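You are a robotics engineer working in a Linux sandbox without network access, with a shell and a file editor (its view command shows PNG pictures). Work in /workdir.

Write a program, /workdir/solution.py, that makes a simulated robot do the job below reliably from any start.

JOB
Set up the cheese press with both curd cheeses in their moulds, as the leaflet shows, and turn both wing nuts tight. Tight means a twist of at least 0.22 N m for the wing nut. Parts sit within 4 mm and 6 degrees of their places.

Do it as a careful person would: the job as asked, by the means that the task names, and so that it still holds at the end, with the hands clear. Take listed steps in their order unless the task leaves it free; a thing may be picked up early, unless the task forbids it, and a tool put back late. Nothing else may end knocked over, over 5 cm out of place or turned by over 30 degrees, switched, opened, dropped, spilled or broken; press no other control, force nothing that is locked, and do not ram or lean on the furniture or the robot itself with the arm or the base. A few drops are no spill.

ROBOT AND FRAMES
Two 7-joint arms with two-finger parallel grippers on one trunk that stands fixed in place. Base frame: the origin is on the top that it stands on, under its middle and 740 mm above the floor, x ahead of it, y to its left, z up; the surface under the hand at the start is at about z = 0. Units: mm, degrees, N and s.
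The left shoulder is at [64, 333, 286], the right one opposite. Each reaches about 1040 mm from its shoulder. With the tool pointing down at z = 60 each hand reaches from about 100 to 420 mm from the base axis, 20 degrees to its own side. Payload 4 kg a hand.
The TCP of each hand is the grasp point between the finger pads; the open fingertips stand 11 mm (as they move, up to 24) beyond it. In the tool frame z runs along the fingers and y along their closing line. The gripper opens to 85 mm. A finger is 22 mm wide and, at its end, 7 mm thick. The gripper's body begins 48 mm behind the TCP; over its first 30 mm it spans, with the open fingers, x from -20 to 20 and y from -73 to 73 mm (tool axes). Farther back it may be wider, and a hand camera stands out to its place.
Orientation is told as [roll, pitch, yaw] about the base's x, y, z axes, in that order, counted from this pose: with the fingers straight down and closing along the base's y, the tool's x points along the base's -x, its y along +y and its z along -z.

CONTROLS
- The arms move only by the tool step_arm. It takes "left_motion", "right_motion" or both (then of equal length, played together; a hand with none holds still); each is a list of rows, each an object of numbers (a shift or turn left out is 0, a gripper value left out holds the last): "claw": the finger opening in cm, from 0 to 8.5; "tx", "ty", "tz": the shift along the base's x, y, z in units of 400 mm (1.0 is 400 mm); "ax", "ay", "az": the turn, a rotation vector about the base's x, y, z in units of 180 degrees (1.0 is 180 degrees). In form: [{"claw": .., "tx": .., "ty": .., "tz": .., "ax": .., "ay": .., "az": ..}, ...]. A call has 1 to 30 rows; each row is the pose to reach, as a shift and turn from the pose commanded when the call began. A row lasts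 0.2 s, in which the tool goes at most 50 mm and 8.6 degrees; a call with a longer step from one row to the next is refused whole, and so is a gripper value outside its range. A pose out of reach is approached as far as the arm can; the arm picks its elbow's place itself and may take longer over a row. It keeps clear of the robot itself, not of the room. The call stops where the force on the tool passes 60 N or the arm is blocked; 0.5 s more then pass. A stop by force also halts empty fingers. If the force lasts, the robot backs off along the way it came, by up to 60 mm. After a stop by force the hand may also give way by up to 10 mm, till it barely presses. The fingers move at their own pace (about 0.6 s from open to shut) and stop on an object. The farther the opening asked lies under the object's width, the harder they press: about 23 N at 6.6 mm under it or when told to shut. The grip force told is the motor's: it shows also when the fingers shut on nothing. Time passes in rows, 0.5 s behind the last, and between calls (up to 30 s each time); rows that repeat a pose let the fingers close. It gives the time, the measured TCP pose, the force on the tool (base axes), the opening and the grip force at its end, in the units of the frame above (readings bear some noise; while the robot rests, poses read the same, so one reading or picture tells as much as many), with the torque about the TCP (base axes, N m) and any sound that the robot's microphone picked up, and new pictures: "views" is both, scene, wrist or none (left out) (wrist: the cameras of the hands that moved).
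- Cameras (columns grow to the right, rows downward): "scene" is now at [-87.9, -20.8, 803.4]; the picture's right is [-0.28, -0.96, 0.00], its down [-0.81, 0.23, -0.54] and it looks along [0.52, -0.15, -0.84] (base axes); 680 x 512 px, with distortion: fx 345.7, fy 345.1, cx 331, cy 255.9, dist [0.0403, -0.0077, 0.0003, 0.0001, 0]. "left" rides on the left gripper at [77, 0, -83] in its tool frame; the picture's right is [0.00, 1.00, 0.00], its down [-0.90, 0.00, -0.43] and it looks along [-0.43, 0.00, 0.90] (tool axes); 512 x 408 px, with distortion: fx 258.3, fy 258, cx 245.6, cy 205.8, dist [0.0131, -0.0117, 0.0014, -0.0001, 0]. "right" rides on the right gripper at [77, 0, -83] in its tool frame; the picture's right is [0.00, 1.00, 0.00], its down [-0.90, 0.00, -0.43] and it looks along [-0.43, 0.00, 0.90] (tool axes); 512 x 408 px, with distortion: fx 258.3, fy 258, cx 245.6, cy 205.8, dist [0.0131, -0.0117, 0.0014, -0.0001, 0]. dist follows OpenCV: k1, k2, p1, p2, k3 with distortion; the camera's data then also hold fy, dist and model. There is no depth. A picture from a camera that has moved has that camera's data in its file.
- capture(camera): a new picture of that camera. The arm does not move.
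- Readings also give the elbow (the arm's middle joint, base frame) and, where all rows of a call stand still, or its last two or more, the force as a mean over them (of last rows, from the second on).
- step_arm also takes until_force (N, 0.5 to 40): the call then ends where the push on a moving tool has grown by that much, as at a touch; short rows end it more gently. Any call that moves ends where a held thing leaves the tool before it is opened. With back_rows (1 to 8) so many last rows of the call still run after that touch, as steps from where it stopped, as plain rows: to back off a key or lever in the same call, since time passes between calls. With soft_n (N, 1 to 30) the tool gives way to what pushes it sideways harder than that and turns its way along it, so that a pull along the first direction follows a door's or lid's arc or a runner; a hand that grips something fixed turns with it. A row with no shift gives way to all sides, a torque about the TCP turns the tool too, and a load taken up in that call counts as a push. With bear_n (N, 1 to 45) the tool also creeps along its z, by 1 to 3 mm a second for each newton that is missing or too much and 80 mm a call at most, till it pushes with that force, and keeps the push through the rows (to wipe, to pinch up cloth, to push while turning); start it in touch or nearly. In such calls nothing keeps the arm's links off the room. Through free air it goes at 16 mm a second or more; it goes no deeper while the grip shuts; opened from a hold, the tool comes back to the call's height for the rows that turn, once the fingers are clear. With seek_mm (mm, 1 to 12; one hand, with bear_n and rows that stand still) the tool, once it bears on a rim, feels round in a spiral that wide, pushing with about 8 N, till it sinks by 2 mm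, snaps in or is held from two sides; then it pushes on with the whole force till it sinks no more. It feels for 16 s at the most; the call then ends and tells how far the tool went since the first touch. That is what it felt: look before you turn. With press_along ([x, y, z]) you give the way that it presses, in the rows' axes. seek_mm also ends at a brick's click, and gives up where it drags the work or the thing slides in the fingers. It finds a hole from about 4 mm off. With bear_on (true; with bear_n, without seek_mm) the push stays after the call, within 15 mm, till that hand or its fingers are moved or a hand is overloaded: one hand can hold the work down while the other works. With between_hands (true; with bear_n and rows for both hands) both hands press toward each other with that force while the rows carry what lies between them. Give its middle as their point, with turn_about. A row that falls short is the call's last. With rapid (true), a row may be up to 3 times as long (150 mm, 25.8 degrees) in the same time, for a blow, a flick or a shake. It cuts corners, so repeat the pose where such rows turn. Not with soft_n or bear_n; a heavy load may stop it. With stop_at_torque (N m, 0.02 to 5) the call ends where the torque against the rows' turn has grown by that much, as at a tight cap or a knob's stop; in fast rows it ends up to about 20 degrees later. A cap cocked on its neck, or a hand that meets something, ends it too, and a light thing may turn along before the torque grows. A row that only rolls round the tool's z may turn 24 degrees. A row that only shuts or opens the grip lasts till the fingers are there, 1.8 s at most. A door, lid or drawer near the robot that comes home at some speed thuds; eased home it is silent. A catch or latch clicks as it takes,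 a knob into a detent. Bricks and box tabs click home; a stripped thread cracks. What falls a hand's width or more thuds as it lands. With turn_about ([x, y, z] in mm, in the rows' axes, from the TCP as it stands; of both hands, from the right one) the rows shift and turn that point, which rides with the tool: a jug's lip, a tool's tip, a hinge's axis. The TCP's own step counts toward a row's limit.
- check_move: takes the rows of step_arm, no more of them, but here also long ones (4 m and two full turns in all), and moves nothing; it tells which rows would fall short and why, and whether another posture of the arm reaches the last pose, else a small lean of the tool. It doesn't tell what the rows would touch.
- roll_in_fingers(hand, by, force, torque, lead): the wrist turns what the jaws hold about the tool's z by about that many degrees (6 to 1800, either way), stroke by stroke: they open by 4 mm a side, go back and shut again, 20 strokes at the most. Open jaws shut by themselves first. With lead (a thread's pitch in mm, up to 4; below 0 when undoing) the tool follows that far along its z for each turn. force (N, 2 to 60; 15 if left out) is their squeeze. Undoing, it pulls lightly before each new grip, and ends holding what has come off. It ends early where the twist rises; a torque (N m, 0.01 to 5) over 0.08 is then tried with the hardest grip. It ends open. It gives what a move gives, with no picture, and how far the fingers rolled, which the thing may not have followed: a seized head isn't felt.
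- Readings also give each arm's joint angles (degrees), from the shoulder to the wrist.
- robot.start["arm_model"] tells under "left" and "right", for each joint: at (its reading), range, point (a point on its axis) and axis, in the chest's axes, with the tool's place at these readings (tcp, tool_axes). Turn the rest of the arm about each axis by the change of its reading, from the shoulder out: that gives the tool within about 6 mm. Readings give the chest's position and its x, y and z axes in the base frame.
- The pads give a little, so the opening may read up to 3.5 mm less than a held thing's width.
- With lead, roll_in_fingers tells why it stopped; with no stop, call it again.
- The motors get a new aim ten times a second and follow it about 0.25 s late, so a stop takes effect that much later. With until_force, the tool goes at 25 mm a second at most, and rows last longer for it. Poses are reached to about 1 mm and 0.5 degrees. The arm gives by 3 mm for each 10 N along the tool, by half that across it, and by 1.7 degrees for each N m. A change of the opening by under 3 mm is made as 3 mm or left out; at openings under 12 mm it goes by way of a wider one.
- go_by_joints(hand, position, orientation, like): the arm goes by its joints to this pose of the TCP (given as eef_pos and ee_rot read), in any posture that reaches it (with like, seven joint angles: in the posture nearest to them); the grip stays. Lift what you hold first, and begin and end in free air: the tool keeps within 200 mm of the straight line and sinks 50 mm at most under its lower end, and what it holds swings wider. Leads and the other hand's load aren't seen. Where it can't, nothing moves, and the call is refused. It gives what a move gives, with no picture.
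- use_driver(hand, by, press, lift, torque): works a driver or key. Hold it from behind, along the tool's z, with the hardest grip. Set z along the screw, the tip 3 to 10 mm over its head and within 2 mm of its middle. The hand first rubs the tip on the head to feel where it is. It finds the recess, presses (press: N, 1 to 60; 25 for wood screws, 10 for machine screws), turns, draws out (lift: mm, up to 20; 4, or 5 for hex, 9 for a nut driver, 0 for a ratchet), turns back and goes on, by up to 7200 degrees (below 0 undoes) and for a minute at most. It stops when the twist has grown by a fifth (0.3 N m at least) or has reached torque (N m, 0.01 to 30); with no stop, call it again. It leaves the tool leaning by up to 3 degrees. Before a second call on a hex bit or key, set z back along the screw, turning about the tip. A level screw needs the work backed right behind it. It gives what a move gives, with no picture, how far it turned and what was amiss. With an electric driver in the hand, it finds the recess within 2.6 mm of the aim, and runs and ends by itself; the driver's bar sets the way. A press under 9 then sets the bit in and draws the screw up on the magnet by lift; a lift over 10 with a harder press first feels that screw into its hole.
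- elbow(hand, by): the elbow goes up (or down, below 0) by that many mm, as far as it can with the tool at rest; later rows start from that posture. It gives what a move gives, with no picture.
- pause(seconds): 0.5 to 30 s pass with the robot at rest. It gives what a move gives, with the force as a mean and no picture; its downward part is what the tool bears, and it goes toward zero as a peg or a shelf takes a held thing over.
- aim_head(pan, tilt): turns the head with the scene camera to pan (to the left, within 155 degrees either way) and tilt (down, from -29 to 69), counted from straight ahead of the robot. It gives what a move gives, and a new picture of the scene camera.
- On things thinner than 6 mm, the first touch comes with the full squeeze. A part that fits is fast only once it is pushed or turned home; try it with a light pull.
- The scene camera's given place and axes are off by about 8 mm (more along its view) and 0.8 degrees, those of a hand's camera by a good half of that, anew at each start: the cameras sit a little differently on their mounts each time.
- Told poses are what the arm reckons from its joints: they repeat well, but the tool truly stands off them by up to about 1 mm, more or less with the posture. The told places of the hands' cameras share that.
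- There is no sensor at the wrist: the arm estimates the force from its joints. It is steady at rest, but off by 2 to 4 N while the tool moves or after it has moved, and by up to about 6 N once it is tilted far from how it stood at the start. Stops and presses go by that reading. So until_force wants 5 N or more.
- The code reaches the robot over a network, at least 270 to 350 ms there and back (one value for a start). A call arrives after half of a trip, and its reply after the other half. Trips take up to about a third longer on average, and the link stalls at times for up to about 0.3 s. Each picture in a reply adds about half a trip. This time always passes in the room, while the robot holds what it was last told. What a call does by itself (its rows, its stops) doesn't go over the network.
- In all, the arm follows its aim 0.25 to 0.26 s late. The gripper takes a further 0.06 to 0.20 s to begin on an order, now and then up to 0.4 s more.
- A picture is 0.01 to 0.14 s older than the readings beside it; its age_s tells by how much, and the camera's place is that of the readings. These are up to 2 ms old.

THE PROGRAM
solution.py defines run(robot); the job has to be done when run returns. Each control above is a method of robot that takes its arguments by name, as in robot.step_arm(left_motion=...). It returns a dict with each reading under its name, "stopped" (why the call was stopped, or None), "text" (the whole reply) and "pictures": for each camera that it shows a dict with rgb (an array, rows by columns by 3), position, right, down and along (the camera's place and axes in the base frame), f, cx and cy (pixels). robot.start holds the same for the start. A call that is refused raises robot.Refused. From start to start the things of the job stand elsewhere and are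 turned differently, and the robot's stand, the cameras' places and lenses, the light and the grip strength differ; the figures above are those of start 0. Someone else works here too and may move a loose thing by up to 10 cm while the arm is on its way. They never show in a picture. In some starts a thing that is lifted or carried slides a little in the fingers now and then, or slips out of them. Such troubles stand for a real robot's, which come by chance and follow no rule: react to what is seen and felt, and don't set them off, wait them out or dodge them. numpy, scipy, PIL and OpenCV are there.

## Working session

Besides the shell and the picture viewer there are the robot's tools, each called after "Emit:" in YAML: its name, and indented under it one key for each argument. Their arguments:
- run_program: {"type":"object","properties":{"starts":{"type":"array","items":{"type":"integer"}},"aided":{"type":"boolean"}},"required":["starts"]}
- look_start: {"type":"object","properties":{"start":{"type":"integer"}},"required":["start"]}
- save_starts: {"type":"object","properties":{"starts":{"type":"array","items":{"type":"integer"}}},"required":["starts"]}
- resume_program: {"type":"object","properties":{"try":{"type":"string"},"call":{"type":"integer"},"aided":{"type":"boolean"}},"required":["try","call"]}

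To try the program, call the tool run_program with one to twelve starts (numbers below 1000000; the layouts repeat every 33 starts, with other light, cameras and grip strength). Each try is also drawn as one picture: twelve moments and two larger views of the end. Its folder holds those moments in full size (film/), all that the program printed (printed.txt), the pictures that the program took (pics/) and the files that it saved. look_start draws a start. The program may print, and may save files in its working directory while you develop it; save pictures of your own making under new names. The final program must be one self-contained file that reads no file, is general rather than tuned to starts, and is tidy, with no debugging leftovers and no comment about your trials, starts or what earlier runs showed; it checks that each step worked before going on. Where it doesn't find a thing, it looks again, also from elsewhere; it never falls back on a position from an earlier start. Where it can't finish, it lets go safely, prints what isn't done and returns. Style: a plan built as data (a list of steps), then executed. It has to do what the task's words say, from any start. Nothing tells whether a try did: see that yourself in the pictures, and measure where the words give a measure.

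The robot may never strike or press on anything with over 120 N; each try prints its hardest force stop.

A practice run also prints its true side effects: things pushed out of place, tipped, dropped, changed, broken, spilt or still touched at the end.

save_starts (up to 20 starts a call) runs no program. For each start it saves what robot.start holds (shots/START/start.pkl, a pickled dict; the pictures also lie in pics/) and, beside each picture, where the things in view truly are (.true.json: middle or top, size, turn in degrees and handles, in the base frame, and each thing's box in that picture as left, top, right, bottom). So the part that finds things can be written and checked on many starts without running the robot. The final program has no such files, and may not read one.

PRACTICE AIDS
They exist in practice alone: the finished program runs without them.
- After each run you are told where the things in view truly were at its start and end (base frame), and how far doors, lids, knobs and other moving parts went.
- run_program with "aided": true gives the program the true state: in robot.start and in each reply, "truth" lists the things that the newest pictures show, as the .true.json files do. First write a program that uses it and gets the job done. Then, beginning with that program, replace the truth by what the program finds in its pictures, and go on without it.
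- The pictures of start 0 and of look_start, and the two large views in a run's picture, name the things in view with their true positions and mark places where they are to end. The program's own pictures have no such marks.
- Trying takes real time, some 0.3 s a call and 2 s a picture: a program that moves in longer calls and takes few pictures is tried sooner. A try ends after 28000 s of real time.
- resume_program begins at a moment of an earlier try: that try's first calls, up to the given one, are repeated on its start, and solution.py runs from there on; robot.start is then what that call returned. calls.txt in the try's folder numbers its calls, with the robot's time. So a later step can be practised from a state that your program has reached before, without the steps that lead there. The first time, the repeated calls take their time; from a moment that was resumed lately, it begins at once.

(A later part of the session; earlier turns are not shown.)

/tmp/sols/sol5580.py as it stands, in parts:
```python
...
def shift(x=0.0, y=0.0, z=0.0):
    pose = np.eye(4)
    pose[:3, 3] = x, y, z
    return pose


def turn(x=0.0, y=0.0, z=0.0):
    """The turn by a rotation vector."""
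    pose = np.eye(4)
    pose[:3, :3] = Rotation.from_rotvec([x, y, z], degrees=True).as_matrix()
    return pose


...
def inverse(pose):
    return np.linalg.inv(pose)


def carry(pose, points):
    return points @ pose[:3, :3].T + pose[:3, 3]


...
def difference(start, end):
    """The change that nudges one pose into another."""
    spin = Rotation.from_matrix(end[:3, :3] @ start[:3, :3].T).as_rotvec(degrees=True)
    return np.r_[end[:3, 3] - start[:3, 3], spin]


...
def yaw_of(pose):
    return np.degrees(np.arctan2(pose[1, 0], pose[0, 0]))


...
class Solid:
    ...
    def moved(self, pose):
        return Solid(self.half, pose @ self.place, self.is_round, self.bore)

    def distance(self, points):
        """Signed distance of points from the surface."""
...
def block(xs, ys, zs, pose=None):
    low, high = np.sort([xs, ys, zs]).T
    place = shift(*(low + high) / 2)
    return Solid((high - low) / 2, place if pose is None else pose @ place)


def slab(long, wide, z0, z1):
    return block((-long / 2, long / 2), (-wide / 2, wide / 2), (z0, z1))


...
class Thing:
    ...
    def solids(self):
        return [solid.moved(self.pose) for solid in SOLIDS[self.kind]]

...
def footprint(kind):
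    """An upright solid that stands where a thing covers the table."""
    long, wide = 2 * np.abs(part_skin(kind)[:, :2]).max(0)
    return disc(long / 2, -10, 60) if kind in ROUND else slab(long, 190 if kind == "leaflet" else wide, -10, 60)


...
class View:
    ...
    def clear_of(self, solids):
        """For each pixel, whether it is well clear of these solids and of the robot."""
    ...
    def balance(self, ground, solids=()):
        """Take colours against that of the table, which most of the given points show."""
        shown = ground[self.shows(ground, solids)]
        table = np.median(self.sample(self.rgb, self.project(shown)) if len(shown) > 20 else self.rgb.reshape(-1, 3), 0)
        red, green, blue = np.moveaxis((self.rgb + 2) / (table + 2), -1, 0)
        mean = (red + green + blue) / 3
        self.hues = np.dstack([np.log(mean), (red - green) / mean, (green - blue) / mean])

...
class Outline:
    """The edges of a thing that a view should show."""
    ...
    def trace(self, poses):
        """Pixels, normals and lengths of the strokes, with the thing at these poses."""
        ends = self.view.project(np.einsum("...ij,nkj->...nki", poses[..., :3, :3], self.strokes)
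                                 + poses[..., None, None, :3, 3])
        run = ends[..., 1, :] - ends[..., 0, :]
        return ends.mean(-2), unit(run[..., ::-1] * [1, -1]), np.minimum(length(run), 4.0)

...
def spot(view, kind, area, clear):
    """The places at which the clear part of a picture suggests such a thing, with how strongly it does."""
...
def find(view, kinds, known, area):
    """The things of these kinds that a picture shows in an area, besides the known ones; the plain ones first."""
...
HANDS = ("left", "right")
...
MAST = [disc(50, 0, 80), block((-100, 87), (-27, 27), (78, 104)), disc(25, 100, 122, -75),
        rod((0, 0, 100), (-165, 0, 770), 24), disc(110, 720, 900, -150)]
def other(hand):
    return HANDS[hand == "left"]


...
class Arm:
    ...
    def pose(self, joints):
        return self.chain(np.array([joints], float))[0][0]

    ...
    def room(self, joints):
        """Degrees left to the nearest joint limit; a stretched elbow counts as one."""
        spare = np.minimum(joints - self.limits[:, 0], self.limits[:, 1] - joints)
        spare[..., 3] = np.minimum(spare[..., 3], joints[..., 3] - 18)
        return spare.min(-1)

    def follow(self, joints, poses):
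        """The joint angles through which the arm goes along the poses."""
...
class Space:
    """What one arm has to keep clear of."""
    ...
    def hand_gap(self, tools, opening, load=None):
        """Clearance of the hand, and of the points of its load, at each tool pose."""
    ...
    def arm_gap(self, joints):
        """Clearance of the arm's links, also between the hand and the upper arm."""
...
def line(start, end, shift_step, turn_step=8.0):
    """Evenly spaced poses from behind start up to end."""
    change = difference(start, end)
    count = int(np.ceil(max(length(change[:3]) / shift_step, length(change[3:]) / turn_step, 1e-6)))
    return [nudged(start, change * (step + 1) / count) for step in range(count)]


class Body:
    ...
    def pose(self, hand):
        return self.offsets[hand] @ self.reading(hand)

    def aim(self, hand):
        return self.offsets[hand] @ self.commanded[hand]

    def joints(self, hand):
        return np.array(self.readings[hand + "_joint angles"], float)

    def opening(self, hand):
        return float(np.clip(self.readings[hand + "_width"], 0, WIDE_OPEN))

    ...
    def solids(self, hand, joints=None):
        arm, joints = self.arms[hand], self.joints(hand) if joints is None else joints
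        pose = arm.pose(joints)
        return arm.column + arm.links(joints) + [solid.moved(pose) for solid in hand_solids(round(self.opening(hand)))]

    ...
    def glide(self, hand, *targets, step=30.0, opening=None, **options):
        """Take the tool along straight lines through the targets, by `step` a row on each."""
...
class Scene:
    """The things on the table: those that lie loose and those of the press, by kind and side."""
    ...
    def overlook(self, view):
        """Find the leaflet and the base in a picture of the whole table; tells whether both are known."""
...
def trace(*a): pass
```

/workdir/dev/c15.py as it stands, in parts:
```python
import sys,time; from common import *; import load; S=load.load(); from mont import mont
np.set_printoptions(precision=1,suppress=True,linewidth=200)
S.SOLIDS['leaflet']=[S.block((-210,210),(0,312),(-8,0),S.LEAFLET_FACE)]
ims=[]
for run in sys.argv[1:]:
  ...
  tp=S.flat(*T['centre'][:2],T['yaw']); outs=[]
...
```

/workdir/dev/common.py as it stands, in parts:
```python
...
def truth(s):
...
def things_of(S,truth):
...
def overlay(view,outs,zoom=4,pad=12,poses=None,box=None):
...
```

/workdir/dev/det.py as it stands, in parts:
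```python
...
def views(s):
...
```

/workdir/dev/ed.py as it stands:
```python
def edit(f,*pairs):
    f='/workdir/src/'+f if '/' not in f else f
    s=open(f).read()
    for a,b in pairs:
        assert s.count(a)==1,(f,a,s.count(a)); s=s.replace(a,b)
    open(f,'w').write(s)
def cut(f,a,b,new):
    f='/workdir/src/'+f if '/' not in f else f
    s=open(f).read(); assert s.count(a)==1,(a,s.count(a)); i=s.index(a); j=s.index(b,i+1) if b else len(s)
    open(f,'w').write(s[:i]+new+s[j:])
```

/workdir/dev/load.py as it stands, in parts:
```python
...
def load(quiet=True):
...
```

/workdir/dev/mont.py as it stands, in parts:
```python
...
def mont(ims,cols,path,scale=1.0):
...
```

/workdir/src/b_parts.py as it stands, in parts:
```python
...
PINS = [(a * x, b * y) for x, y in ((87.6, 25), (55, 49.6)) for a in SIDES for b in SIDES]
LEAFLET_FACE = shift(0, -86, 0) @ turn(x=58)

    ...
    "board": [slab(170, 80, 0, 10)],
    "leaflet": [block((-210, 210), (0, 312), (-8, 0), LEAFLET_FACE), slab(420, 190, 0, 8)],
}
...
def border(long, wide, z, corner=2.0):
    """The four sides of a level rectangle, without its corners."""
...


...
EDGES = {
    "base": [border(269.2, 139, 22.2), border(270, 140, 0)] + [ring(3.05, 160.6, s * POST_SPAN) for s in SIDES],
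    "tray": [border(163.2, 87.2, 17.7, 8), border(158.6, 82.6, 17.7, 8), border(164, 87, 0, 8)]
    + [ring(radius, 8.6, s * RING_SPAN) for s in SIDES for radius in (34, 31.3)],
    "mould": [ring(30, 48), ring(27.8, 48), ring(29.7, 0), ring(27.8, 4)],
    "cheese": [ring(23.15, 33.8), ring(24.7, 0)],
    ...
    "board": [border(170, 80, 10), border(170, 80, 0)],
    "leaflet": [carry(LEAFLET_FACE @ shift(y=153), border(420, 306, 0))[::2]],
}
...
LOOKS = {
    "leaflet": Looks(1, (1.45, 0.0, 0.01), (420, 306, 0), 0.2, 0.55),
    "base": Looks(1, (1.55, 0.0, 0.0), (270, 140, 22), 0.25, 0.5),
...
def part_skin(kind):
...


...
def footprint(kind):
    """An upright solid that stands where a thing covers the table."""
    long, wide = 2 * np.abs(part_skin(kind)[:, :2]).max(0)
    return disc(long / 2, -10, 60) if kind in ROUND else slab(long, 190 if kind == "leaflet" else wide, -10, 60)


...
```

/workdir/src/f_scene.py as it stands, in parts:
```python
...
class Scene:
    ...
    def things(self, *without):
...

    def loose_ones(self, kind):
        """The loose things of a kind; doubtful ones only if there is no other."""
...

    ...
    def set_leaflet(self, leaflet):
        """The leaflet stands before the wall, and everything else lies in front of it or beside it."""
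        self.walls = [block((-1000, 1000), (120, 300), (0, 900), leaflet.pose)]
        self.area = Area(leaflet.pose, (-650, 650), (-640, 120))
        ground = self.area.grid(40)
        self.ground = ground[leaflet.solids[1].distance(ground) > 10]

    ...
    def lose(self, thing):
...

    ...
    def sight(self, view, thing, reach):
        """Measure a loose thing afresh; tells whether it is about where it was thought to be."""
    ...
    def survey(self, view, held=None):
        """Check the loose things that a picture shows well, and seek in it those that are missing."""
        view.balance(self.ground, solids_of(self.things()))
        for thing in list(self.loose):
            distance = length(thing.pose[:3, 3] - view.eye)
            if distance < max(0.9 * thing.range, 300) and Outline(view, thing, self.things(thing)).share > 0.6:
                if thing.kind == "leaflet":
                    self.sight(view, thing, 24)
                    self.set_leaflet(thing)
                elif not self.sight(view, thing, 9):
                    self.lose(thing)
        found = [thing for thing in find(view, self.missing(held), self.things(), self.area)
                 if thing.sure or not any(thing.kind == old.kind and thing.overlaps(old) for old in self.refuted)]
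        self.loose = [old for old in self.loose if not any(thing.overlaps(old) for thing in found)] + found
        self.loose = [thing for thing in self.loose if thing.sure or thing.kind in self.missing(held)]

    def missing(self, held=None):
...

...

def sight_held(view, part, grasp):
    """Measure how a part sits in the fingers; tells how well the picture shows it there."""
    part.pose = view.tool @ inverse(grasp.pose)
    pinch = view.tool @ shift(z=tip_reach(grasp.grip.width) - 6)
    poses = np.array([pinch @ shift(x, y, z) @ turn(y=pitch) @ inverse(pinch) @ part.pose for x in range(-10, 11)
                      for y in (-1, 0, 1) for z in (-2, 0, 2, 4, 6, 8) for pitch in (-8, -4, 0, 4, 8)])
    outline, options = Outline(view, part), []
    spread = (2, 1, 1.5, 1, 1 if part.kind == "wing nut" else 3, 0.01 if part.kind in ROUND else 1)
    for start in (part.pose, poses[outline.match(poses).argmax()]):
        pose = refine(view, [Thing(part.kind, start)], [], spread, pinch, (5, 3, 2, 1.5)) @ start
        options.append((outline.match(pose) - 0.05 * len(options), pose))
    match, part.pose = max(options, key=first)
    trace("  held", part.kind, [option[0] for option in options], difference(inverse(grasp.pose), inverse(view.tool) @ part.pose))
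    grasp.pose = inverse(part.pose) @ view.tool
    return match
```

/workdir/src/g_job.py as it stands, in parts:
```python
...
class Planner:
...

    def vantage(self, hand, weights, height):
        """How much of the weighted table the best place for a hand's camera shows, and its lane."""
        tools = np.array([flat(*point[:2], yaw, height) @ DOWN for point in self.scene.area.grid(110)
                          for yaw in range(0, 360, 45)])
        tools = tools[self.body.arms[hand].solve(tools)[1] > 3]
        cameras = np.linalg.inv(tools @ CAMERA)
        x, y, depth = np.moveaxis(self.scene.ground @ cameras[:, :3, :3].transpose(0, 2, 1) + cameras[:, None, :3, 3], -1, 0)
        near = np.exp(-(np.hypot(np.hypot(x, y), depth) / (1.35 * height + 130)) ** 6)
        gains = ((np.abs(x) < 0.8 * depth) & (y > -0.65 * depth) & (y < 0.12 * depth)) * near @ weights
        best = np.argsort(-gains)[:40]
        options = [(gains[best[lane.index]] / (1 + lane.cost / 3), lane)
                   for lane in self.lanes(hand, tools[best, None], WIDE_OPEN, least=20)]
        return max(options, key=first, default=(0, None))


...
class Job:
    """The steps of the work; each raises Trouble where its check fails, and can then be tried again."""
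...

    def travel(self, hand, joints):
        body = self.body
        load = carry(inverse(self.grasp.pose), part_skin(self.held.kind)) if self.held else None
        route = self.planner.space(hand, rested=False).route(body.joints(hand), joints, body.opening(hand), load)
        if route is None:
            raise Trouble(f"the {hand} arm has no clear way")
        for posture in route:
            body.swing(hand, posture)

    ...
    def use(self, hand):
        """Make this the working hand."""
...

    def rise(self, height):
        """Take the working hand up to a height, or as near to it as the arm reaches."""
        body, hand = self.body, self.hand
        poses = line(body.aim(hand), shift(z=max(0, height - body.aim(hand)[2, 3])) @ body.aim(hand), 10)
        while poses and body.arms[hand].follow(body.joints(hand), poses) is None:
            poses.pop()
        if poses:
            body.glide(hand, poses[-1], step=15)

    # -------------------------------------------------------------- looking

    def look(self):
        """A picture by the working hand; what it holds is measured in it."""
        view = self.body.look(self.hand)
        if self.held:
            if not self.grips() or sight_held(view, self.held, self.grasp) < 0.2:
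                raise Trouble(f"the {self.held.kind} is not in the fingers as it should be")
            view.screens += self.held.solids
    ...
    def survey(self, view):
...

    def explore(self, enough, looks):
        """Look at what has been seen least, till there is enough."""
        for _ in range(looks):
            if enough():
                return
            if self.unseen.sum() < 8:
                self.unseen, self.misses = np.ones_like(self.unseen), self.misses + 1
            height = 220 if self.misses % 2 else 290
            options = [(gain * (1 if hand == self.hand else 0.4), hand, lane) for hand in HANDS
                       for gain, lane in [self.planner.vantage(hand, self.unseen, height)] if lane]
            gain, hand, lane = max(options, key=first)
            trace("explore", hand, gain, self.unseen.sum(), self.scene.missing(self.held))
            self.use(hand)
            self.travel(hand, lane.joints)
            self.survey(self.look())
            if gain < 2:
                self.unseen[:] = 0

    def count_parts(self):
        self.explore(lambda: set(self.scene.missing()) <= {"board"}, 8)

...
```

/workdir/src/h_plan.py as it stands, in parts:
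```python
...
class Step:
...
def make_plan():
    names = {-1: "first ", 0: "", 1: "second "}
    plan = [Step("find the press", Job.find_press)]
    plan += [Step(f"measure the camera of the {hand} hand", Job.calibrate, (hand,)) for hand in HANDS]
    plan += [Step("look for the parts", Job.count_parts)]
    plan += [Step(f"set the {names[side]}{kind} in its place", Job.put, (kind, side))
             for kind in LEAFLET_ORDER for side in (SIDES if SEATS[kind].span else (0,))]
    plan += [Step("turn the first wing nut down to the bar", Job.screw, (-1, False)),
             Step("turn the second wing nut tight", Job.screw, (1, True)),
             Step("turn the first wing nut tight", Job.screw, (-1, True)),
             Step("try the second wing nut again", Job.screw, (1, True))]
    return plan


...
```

View /workdir/v/c9.png

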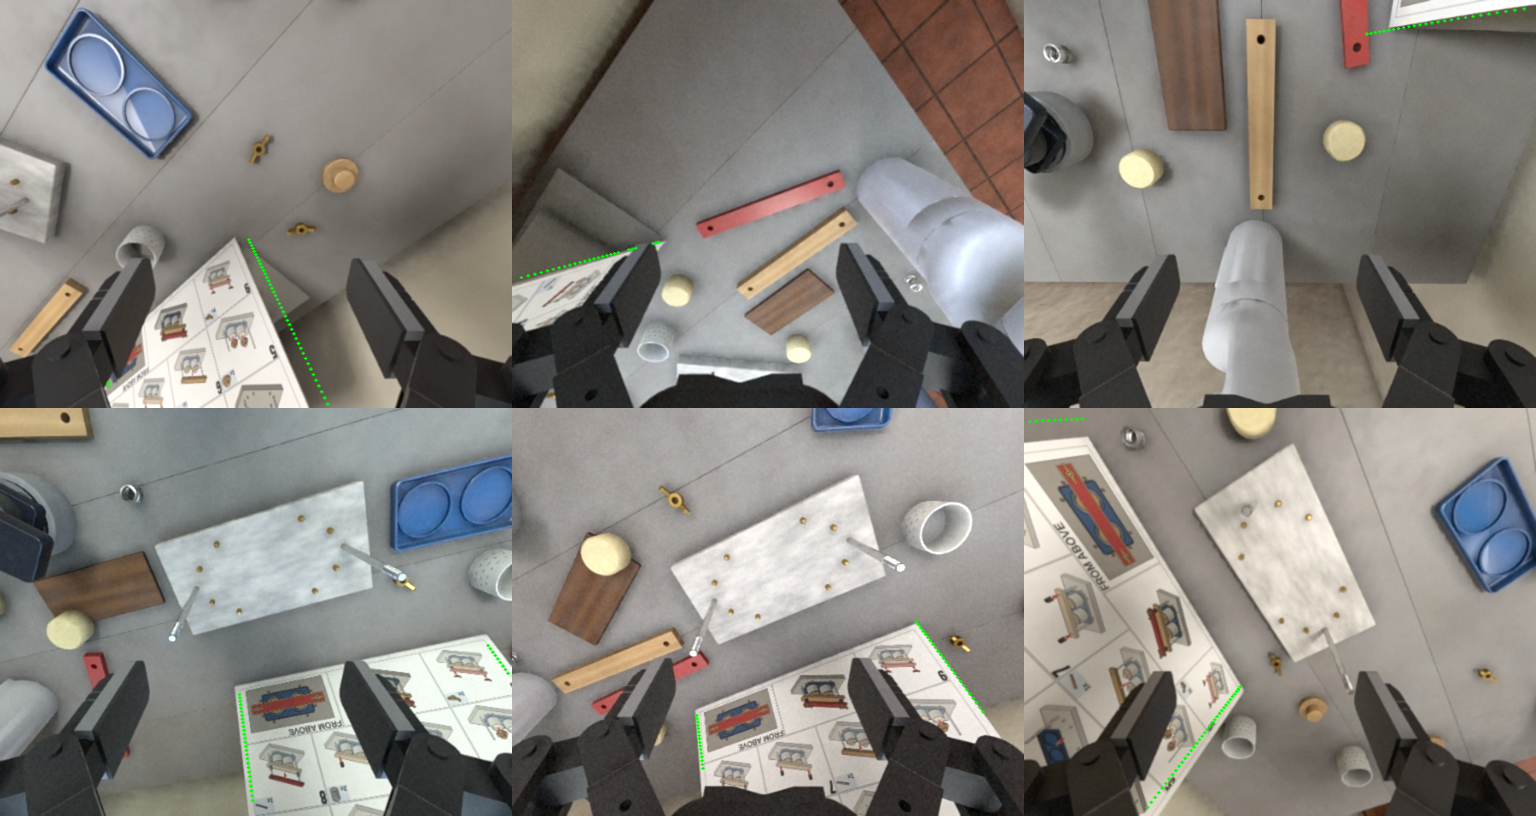

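```bash
cd /workdir/dev; python3 - <<'E'
from ed import *
edit('f_scene.py',('leaflet.solids[1].distance(ground) > 10','footprint("leaflet").moved(leaflet.pose).distance(ground) > 10'))
E
python3 c15.py 014_start0 014_start2 014_start5 014_start11 014_start23 014_start25
```

```text
014_start0 6 [-1.4 -0.4  0.4 -1.9 -0.2 -0.2] [0.16, 0.51, 0.36, 0.72, 0.71, 0.8] [ -1.4 -86.6  -0.2]
014_start2 1 [ 1.8  2.8 -0.7  1.7  0.1  0.5] [0.73] [  1.8 -83.9   2. ]
014_start5 1 [-11.2  -2.  -15.1  -0.2   0.1   1.9] [0.86] [-11.2 -74.2  -9.7]
014_start11 4 [-0.1 -1.  12.6  1.2 -0.1  0. ] [0.92, 0.89, 0.9, 0.89] [ -0.1 -97.2   5.9]
014_start23 6 [-2.2 -3.  10.1  2.3 -0.2 -0.3] [0.9, 0.85, 0.83, 0.85, 0.88, 0.86] [ -2.2 -96.2   2.8]
014_start25 8 [  1.6  -7.6 -10.    9.3   0.1   0.4] [0.31, 0.54, 0.66, 0.68, 0.67, 0.66, 0.66, 0.66] [  1.6 -81.5 -11.8]
```

```bash
cd /workdir/dev; python3 - <<'E'
from ed import *
edit('b_parts.py',('LEAFLET_FACE = shift(0, -86, 0) @ turn(x=58)','LEAFLET_FACE = shift(0, -96.5, 3) @ turn(x=60)'))
E
python3 c15.py 014_start0 014_start2 014_start5 014_start11 014_start23 014_start25
```

```text
014_start0 6 [ 0.6  2.   0.7 -0.2 -0.1 -0.1] [0.92, 0.91, 0.87, 0.93, 0.85, 0.87] [  0.6 -96.1   5.1]
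014_start2 2 [ 0.7 -0.6 -2.9  1.4  0.1  0.1] [0.93, 0.82] [  0.7 -94.2   1. ]
014_start5 2 [ 1.9  0.8 -1.3  0.4 -0.  -0.6] [0.29, 0.81] [  1.9 -95.    3. ]
014_start11 4 [-0.1  2.1  2.  -0.7 -0.1  0.1] [0.92, 0.9, 0.9, 0.86] [ -0.1 -97.2   5.8]
014_start23 7 [-1.9  0.4  0.5  0.7 -0.5 -0.2] [0.9, 0.86, 0.84, 0.84, 0.86, 0.89, 0.87] [ -1.9 -96.7   3.6]
014_start25 8 [ 1.4  1.3 -0.2  0.7  0.2  0.3] [0.91, 0.89, 0.89, 0.88, 0.89, 0.89, 0.88, 0.89] [  1.4 -95.6   4. ]
```

View /workdir/v/c9.png

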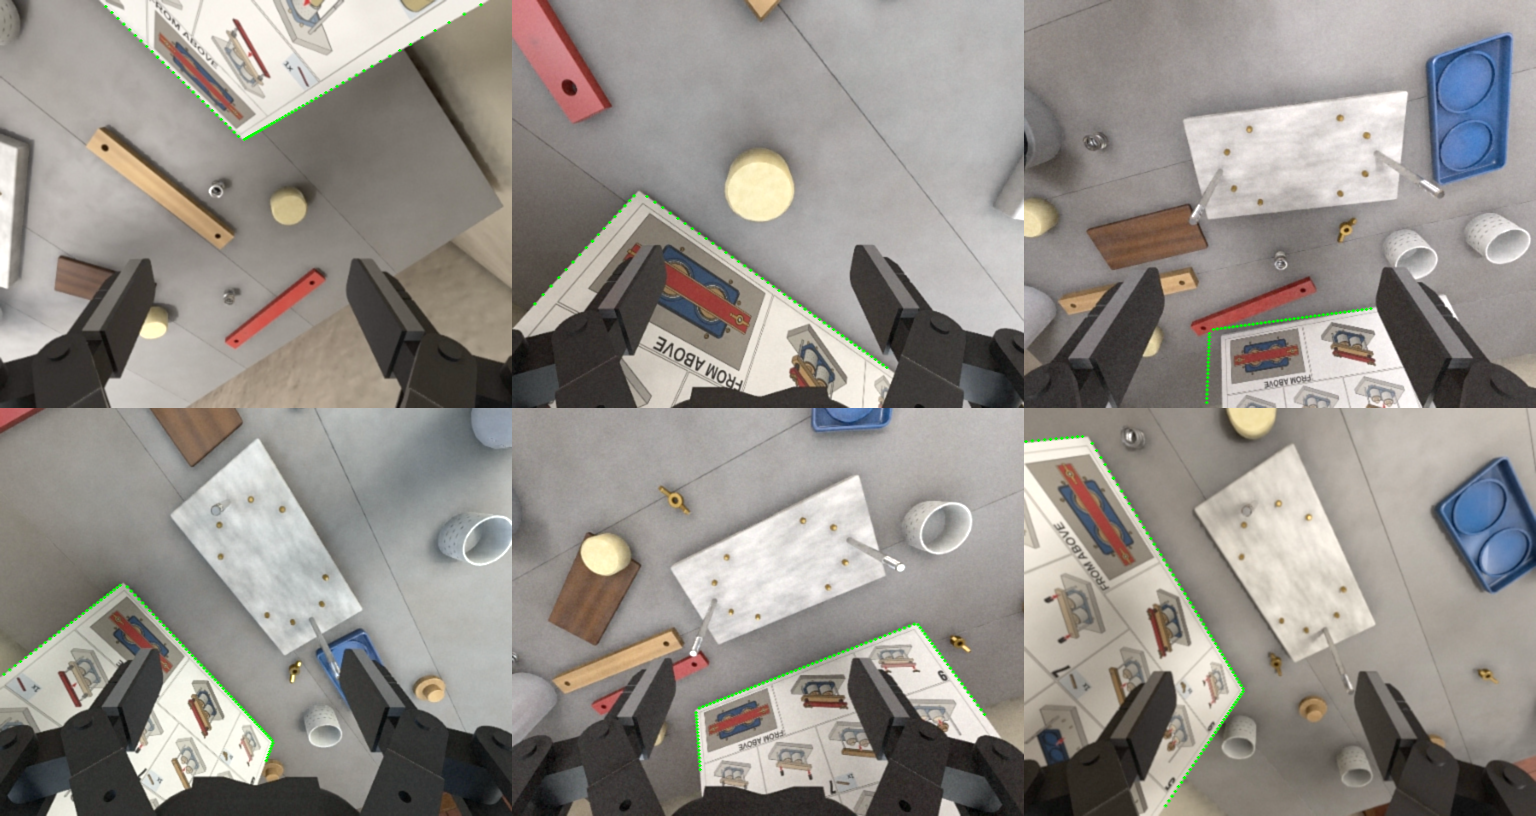

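```bash
cd /workdir/dev; python3 - <<'E'
from ed import *
edit('b_parts.py',('LEAFLET_FACE = shift(0, -96.5, 3) @ turn(x=60)','LEAFLET_FACE = shift(0, -96, 4) @ turn(x=60)'),
('[block((-210, 210), (0, 312), (-8, 0), LEAFLET_FACE), slab(420, 190, 0, 8)]','[block((-210, 210), (0, 302), (-8, 0), LEAFLET_FACE), block((-210, 210), (-80, 97), (0, 8))]'),
('carry(LEAFLET_FACE @ shift(y=153), border(420, 306, 0))[::2]','carry(LEAFLET_FACE @ shift(y=150), border(420, 300, 0))[::2]'),
('(420, 306, 0), 0.2, 0.55','(420, 300, 0), 0.2, 0.55'),
('slab(long, 190 if kind == "leaflet" else wide, -10, 60)','slab(long, wide, -10, 60)'))
edit('f_scene.py',('''            if distance < max(0.9 * thing.range, 300) and Outline(view, thing, self.things(thing)).share > 0.6:
                if thing.kind == "leaflet":
                    self.sight(view, thing, 24)
                    self.set_leaflet(thing)
                elif not self.sight(view, thing, 9):
                    self.lose(thing)
''','''            if (thing.kind != "leaflet" and distance < max(0.9 * thing.range, 300)
                    and Outline(view, thing, self.things(thing)).share > 0.6 and not self.sight(view, thing, 9)):
                self.lose(thing)
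'''),
('''    def vantage(self, hand, weights, height):
        """How much of the weighted table the best place for a hand's camera shows, and its lane."""''','''    def vantage(self, hand, points, weights, height):
        """How much of the weighted points the best place for a hand's camera shows, and its lane."""''') if 0 else ('def sight_held(','def sight_held('))
edit('g_job.py',('''    def vantage(self, hand, weights, height):
        """How much of the weighted table the best place for a hand's camera shows, and its lane."""''','''    def vantage(self, hand, points, weights, height):
        """How much of the weighted points the best place for a hand's camera shows, and its lane."""'''),
('np.moveaxis(self.scene.ground @ cameras','np.moveaxis(points @ cameras'))
cut('g_job.py','    def explore(self, enough, looks):','    def count_parts','''    def look_at(self, points, weights, height):
        """Look at as much as can be of the weighted points; gives the picture and how much that is."""
        options = [(gain * (1 if hand == self.hand else 0.4), hand, lane) for hand in HANDS
                   for gain, lane in [self.planner.vantage(hand, points, weights, height)] if lane]
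        gain, hand, lane = max(options, key=first)
        trace("look at", hand, gain, weights.sum(), self.scene.missing(self.held))
        self.use(hand)
        self.travel(hand, lane.joints)
        return self.look(), gain

    def measure_leaflet(self):
        """The arms have to pass close by the leaflet, so it is measured better than the head's camera can."""
        leaflet = self.scene.loose_ones("leaflet")[0]
        rim = carry(leaflet.pose, EDGES["leaflet"][0][:, 0])
        for height in (300, 380):
            view, _ = self.look_at(rim, np.exp(-rim[:, 2] / 100), height)
            found = self.scene.sight(view, leaflet, 45)
            self.scene.set_leaflet(leaflet)
            self.survey(view)
            if found:
                return

    def explore(self, enough, looks):
        """Look at what has been seen least, till there is enough."""
        for _ in range(looks):
            if enough():
                return
            if self.unseen.sum() < 8:
                self.unseen, self.misses = np.ones_like(self.unseen), self.misses + 1
            view, gain = self.look_at(self.scene.ground, self.unseen, 220 if self.misses % 2 else 290)
            self.survey(view)
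            if gain < 2:
                self.unseen[:] = 0

''')
edit('h_plan.py',('''    plan += [Step("look for the parts", Job.count_parts)]''','''    plan += [Step("measure the leaflet", Job.measure_leaflet), Step("look for the parts", Job.count_parts)]'''))
cut('g_job.py','    def travel(self, hand, joints):','        if route is None:','''    def load(self):
        """Points on what the working hand holds, in its tool frame."""
        return carry(inverse(self.grasp.pose), part_skin(self.held.kind)) if self.held else None

    def travel(self, hand, joints):
        body = self.body
        route = self.planner.space(hand, rested=False).route(body.joints(hand), joints, body.opening(hand), self.load())
''')
cut('g_job.py','    def rise(self, height):','    # -------------------------------------------------------------- looking','''    def rise(self, height):
        """Take the working hand up to a height, or as near to it as the arm has reach and room."""
        body, hand = self.body, self.hand
        poses = line(body.aim(hand), shift(z=max(0, height - body.aim(hand)[2, 3])) @ body.aim(hand), 10)
        space = Space(body.arms[hand], self.scene.walls, MAST + body.solids(other(hand)))
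        while poses:
            track = body.arms[hand].follow(body.joints(hand), poses)
            if track is not None:
                gaps = np.minimum(space.hand_gap(np.array(poses), body.opening(hand), self.load()), space.arm_gap(track))
                if gaps.min() >= min(gaps[0], 4):
                    body.glide(hand, poses[-1], step=15)
                    return
            poses.pop()

''')
E
cat det.py | head -30
```

```text
import sys,time; from common import *; import load; S=load.load()
np.set_printoptions(precision=2,suppress=True,linewidth=200)
class R: pass
def views(s):
    st=start(s); r=R(); r.start=st; B=S.Body(r); out={}
    for c,p in st['pictures'].items():
        v=S.View(p)
        if c=='scene': v.screens=B.solids('left')+B.solids('right')+S.MAST[:3]
        else:
            v.tool=v.told@S.inverse(S.CAMERA); v.screens=[x.moved(v.tool) for x in S.hand_solids(85) if x.place[0,3]<30]+B.solids(S.other(c))+S.MAST
        out[c]=v
    return out
def ground(area,step=40):
    f,xs,ys=area; return S.carry(f,np.array(list(S.product(np.arange(*xs,step),np.arange(*ys,step),[0.]))))
if __name__=='__main__':
  for s in range(33):
    T=things_of(S,truth(s)); v=views(s)['scene']; v.balance(ground((np.eye(4),(50,600),(-350,350))))
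    row=[s]
    for kind,area in (('leaflet',(np.eye(4),(200,1000),(-700,700))),('base',(np.eye(4),(100,800),(-500,500)))):
        t0=time.time(); S.SC.clear(); P=S.spot(v,kind,area); t=[t for t in T if t.kind==kind][0]
        row+=[kind,np.array(S.SC[:3]),P and S.difference(t.pose,P[0])[[0,1,5]].round(),round(time.time()-t0,1)]
    print(*row)
```

```bash
cd /workdir/dev; cat > c16.py <<'E'
import sys,time; from common import *; import load; S=load.load(); from det import views
np.set_printoptions(precision=1,suppress=True,linewidth=200)
for s in range(int(sys.argv[1]),33,2):
    T=things_of(S,truth(s)); v=views(s)['scene']; sc=S.Scene(); m=[]; S.trace=lambda *a: m.append(f'{a[1][:1]}{a[3]:.2f}/{a[4]:.2f}')
    ok=sc.overlook(v)
    print(s,ok,*[(t.kind,S.difference([x for x in T if x.kind==t.kind][0].pose,t.pose)[[0,1,5]]) for t in sc.things()],*m,flush=True)
E
(python3 c16.py 0 > /tmp/a.txt & python3 c16.py 1 > /tmp/b.txt; wait); sort -n /tmp/a.txt /tmp/b.txt; grep -h "  press " ../runs/01[34]_*/trace.txt | awk '{print $3,$4}' | sort -n | head -30 | tr '\n' ';'
```

```text
0 True ('base', array([ 4.7, 13.2,  0.2])) ('leaflet', array([ 7.2, 11.7, -0.1])) l0.79/0.81 l0.29/0.75 l0.17/0.95 l0.16/0.71 l0.09/0.77 l0.07/0.69 b0.70/1.00 b0.32/0.75 b0.20/1.00 b0.19/1.00
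1 True ('base', array([ 11.6,  13.6, 179.4])) ('leaflet', array([17.4, 10. , -1.1])) l0.86/0.73 l0.34/0.76 l0.21/0.86 l0.13/1.00 l0.10/0.87 l0.06/0.73 b0.69/1.00 b0.19/0.75 b0.11/0.85
2 True ('base', array([ 12.3,   2.1, 180. ])) ('leaflet', array([13.9,  3.8,  1.1])) l0.88/0.89 l0.22/0.94 l0.21/1.00 l0.09/0.85 l0.08/0.56 l0.04/0.68 b0.72/1.00 b0.27/1.00
3 True ('base', array([   3.5,   11.7, -179.7])) ('leaflet', array([12. ,  5. ,  3.1])) l0.76/0.90 l0.27/0.72 l0.21/0.70 l0.15/0.44 l0.11/0.93 l0.09/0.87 b0.63/1.00 b0.39/0.59 b0.09/0.98
4 True ('base', array([  1.2,  -2.5, 179.5])) ('leaflet', array([ 0.8, -3.8, -0.8])) l0.88/0.77 l0.31/0.91 l0.08/1.00 l0.07/0.93 l0.03/0.61 l0.03/0.51 b0.73/1.00 b0.22/1.00 b0.16/0.89
5 True ('base', array([-19.8,   3. ,   0.7])) ('leaflet', array([-18.5,  11.8,   0.9])) l0.81/0.90 l0.19/0.48 l0.18/0.88 l0.11/0.69 l0.06/0.49 b0.72/1.00 b0.12/0.66 b0.07/0.54 b0.04/0.63
6 False ('leaflet', array([-601.1, -512.8,   86.2])) l0.75/0.64 l0.55/0.91 l0.32/0.62 l0.26/0.96 l0.26/0.87 l0.13/0.44 b0.21/0.99
7 True ('base', array([ 8.9, 13.3, -0.1])) ('leaflet', array([ 8.3, 11.8, -0. ])) l0.86/0.90 l0.35/0.78 l0.18/0.70 l0.12/0.78 l0.09/1.00 l0.09/0.40 b0.68/1.00 b0.34/0.59 b0.23/1.00 b0.20/0.88 b0.11/1.00
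8 True ('base', array([-5.9, -2.6, -0.3])) ('leaflet', array([-14. ,  -1.5,  -0.8])) l0.86/0.84 l0.22/1.00 l0.20/1.00 l0.17/0.46 l0.07/0.91 l0.07/0.92 b0.63/1.00 b0.23/1.00 b0.17/1.00
9 True ('base', array([-7.,  6., -0.])) ('leaflet', array([-7. ,  9.4, -0.3])) l0.90/0.92 l0.33/0.84 l0.28/0.88 l0.19/0.83 l0.18/0.96 l0.02/0.61 b0.78/1.00 b0.34/0.84 b0.28/1.00
10 True ('base', array([ 8.2, -1.7, -0.7])) ('leaflet', array([14.6, -8.6, -2.5])) l0.70/0.71 l0.13/0.90 l0.12/0.70 l0.10/0.96 l0.09/0.90 l0.00/0.53 b0.72/1.00 b0.27/1.00 b0.13/1.00 b0.06/0.99
11 True ('base', array([18.7, -9. , -1. ])) ('leaflet', array([ 16.6, -13.5,  -0.5])) l0.85/0.90 l0.20/0.76 l0.16/0.90 l0.14/0.71 l0.07/0.85 l0.02/0.91 b0.69/1.00 b0.21/1.00 b0.12/0.91 b0.10/0.73 b0.08/0.76 b0.03/0.81
12 True ('base', array([ 5.5, -5. , -0.5])) ('leaflet', array([ 4.2, -5.4,  0.6])) l0.89/0.77 l0.34/0.85 l0.22/0.73 l0.22/1.00 l0.16/0.77 l0.15/0.80 b0.77/1.00 b0.22/1.00
13 True ('base', array([11.7,  2.6,  0. ])) ('leaflet', array([8.6, 8. , 0.8])) l0.77/0.91 l0.22/0.87 l0.18/0.61 l0.13/0.73 l0.01/0.76 l0.01/0.40 b0.73/1.00 b0.31/1.00 b0.24/1.00 b0.20/0.95 b0.20/0.98 b0.10/0.88
14 True ('base', array([  8.2,  14.9, 179.7])) ('leaflet', array([ 8.9, 18.7, -0.5])) l0.76/0.73 l0.32/0.70 l0.22/0.64 l0.17/0.89 l0.11/0.78 l0.05/0.50 b0.65/1.00 b0.37/0.64 b0.15/1.00 b0.05/0.80
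15 True ('base', array([-4.3,  3.2, -0.4])) ('leaflet', array([-1.8, -0.4, -0.5])) l0.86/0.81 l0.28/0.92 l0.21/1.00 l0.19/0.86 l0.18/0.80 l0.18/0.76 b0.77/1.00 b0.26/1.00 b0.20/1.00
16 True ('base', array([  -9.5,    4.2, -179.1])) ('leaflet', array([-6.7,  8. ,  0.1])) l0.85/0.67 l0.42/0.64 l0.22/0.85 l0.16/0.72 l0.14/0.78 l0.10/0.98 b0.70/1.00 b0.25/1.00
17 True ('base', array([7.7, 8.1, 1.6])) ('leaflet', array([ 6.6, 13.1,  1.3])) l0.90/0.89 l0.37/0.85 l0.21/0.80 l0.18/0.90 l0.15/0.98 l0.05/0.58 b0.70/1.00 b0.15/0.90 b0.13/0.62 b0.13/0.53 b0.01/0.90
18 True ('base', array([ -3.1,  -4.4, 179.5])) ('leaflet', array([-5.2, -5.8, -0.3])) l0.90/0.78 l0.49/0.89 l0.25/0.74 l0.23/0.90 l0.13/0.93 l0.13/0.68 b0.73/1.00 b0.13/0.85 b0.03/0.93
19 True ('base', array([  10.4,    7.6, -180. ])) ('leaflet', array([13.9,  4.6, -0.9])) l0.65/0.79 l0.36/0.66 l0.34/0.70 l0.29/0.77 l0.26/1.00 l0.24/0.79 b0.72/1.00 b0.37/0.84 b0.26/1.00
20 True ('base', array([  5. ,   5.9, 179.5])) ('leaflet', array([ 6.8,  3.7, -2.2])) l0.86/0.79 l0.41/0.75 l0.31/0.73 l0.16/0.87 l0.12/0.67 l0.09/0.63 b0.71/1.00 b0.22/1.00 b0.19/1.00
21 True ('base', array([   7.1,    0.8, -179.8])) ('leaflet', array([5. , 5.3, 0.5])) l0.86/0.92 l0.34/0.85 l0.21/1.00 l0.12/0.90 l0.05/0.57 l0.03/0.69 b0.68/1.00 b0.26/1.00 b0.20/1.00
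22 True ('base', array([14.3, -3.2, -0.5])) ('leaflet', array([ 20.6, -11.3,  -0.8])) l0.69/0.83 l0.52/0.69 l0.22/0.66 l0.20/0.47 l0.10/0.87 l0.00/0.90 b0.70/1.00 b0.29/1.00 b0.18/1.00 b0.14/1.00
23 True ('base', array([-2.3, -1.7,  1.1])) ('leaflet', array([2.4, 0.3, 1.1])) l0.87/0.89 l0.31/0.58 l0.29/0.86 l0.28/0.85 l0.24/0.74 l0.12/0.60 b0.69/1.00 b0.19/0.92 b0.16/1.00
24 True ('base', array([ -0.9,  12.7, 179.9])) ('leaflet', array([-1.6, 11.7, -0.2])) l0.87/0.90 l0.47/0.59 l0.21/0.79 l0.13/0.77 l0.11/0.84 l0.08/0.49 b0.73/1.00 b0.26/1.00 b0.20/0.93 b0.16/0.91 b0.06/1.00
25 True ('base', array([ -5.5, -11.9,  -1. ])) ('leaflet', array([ -6.5, -15.8,  -0.7])) l0.84/0.96 l0.22/0.97 l0.22/1.00 l0.14/0.58 l0.11/0.94 l0.08/0.59 b0.67/1.00 b0.21/0.80 b0.21/0.91 b0.13/0.96 b0.13/0.61 b0.12/0.89
26 True ('base', array([11.4,  1.7,  0.2])) ('leaflet', array([13.8,  0.8,  1.9])) l0.85/0.89 l0.24/0.66 l0.17/0.73 l0.13/0.86 l0.13/0.56 l-0.03/0.47 b0.72/1.00 b0.11/0.87
27 False ('leaflet', array([-602.6, -451.3,   93. ])) l0.74/0.64 l0.70/0.86 l0.65/0.51 l0.34/0.56 l0.19/0.90 l0.02/0.60 b0.20/1.00
28 True ('base', array([-17.2, -12.6, 179.7])) ('leaflet', array([-23.2, -11.8,   0.2])) l0.80/0.76 l0.23/0.80 l0.19/1.00 l0.17/0.79 l0.12/0.70 l0.06/0.75 b0.63/1.00 b0.14/0.90 b0.14/0.75
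29 True ('base', array([ 3. , 14.8,  1.1])) ('leaflet', array([ 5.1, 20.7,  0.5])) l0.88/0.89 l0.37/0.64 l0.25/0.92 l0.21/1.00 l0.17/0.87 l0.13/0.74 b0.68/1.00 b0.36/0.62 b0.24/0.94 b0.19/1.00 b0.14/0.75 b0.08/1.00
30 False ('leaflet', array([-567.8, -486.3,   91.2])) l0.81/0.77 l0.68/0.76 l0.64/0.89 l0.19/0.87 l0.11/0.82 l0.04/0.58
31 True ('base', array([8.7, 2.4, 0.7])) ('leaflet', array([18.2,  1.1,  2.3])) l0.81/0.88 l0.29/0.93 l0.15/0.72 l0.14/0.68 l0.11/0.80 l0.06/0.80 b0.73/1.00 b0.33/0.73 b0.17/1.00 b0.15/0.97 b0.13/0.51 b0.06/0.80
32 False ('leaflet', array([-584.5, -404.6,   90. ])) l0.82/0.90 l0.60/0.94 l0.34/0.66 l0.18/0.87 l0.10/0.74 l0.08/0.51 b0.33/0.97
0.32 0.43;0.33 0.35;0.33 0.43;0.37 0.37;0.38 0.47;0.43 0.47;0.48 0.42;0.65 0.28;0.66 0.27;0.67 0.24;0.68 0.43;0.70 0.61;0.71 0.27;0.71 0.46;0.72 0.29;0.72 0.46;0.73 0.20;0.73 0.29;0.73 0.30;0.73 0.77;0.74 0.61;0.74 0.65;0.75 0.42;0.75 0.69;0.76 0.44;0.76 0.48;0.76 0.87;0.77 0.45;0.77 0.65;0.77 0.83;
```

```bash
cd /workdir/dev; cat > c17.py <<'E'
import sys,time; from common import *; import load; S=load.load(); from det import views; from mont import mont
np.set_printoptions(precision=1,suppress=True,linewidth=200); ims=[]
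for s in (6,27,30,32):
    v=views(s)['scene']; sc=S.Scene(); v.balance(sc.ground)
    f=S.find(v,['leaflet'],[],sc.area); print([(t.pose[:2,3],S.yaw_of(t.pose)) for t in f],[(round(a,2),p[:2,3]) for a,p in S.spot(v,'leaflet',sc.area,v.clear_of([]))])
    ims.append(overlay(v,[S.Outline(v,t) for t in f],zoom=1,box=(0,0,680,512)))
mont(ims,2,'/workdir/v/c9.png')
E
python3 c17.py
```

```text
[(array([  86.9, -512.8]), np.float64(-0.8456045516281068)), (array([705. ,   7.6]), np.float64(-87.58755988570816))] [(np.float32(0.58), array([694.4, -11.2])), (np.float32(0.46), array([827.7, 166.6])), (np.float32(0.44), array([  94.4, -522.2])), (np.float32(0.44), array([  94.4, -100.1])), (np.float32(0.34), array([ 94.4, 366.6])), (np.float32(0.31), array([ 94.4, 144.4]))]
[(array([  83.4, -533.3]), np.float64(0.04800532728501429)), (array([ 701.2, -103.9]), np.float64(-89.53509959216711)), (array([ 83.6, 431.3]), np.float64(-179.93515111249192))] [(np.float32(0.6), array([ 694.4, -100.1])), (np.float32(0.5), array([ 72.2, 411. ])), (np.float32(0.46), array([  94.4, -544.5])), (np.float32(0.42), array([  72.2, -122.3])), (np.float32(0.38), array([ 961. , -188.9])), (np.float32(0.36), array([783.3,  99.9]))]
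[(array([ 111.2, -515.3]), np.float64(-0.8351553550963449)), (array([105.6, 439.8]), np.float64(-178.6572859279894)), (array([716.5, -37. ]), np.float64(-90.98847805850231))] [(np.float32(0.61), array([716.6, -33.4])), (np.float32(0.47), array([ 94.4, 455.5])), (np.float32(0.47), array([ 116.7, -522.2])), (np.float32(0.42), array([761., 211.])), (np.float32(0.38), array([  94.4, -100.1])), (np.float32(0.32), array([ 716.6, -233.4]))]
[(array([  94.5, -554.6]), np.float64(0.0009218799445240569)), (array([ 662.2, -129. ]), np.float64(-90.71651837793867))] [(np.float32(0.59), array([ 649.9, -144.5])), (np.float32(0.46), array([  94.4, -366.7])), (np.float32(0.38), array([  94.4, -144.5])), (np.float32(0.38), array([ 649.9, -344.5])), (np.float32(0.37), array([  94.4, -566.7])), (np.float32(0.35), array([716.6,  99.9]))]
```

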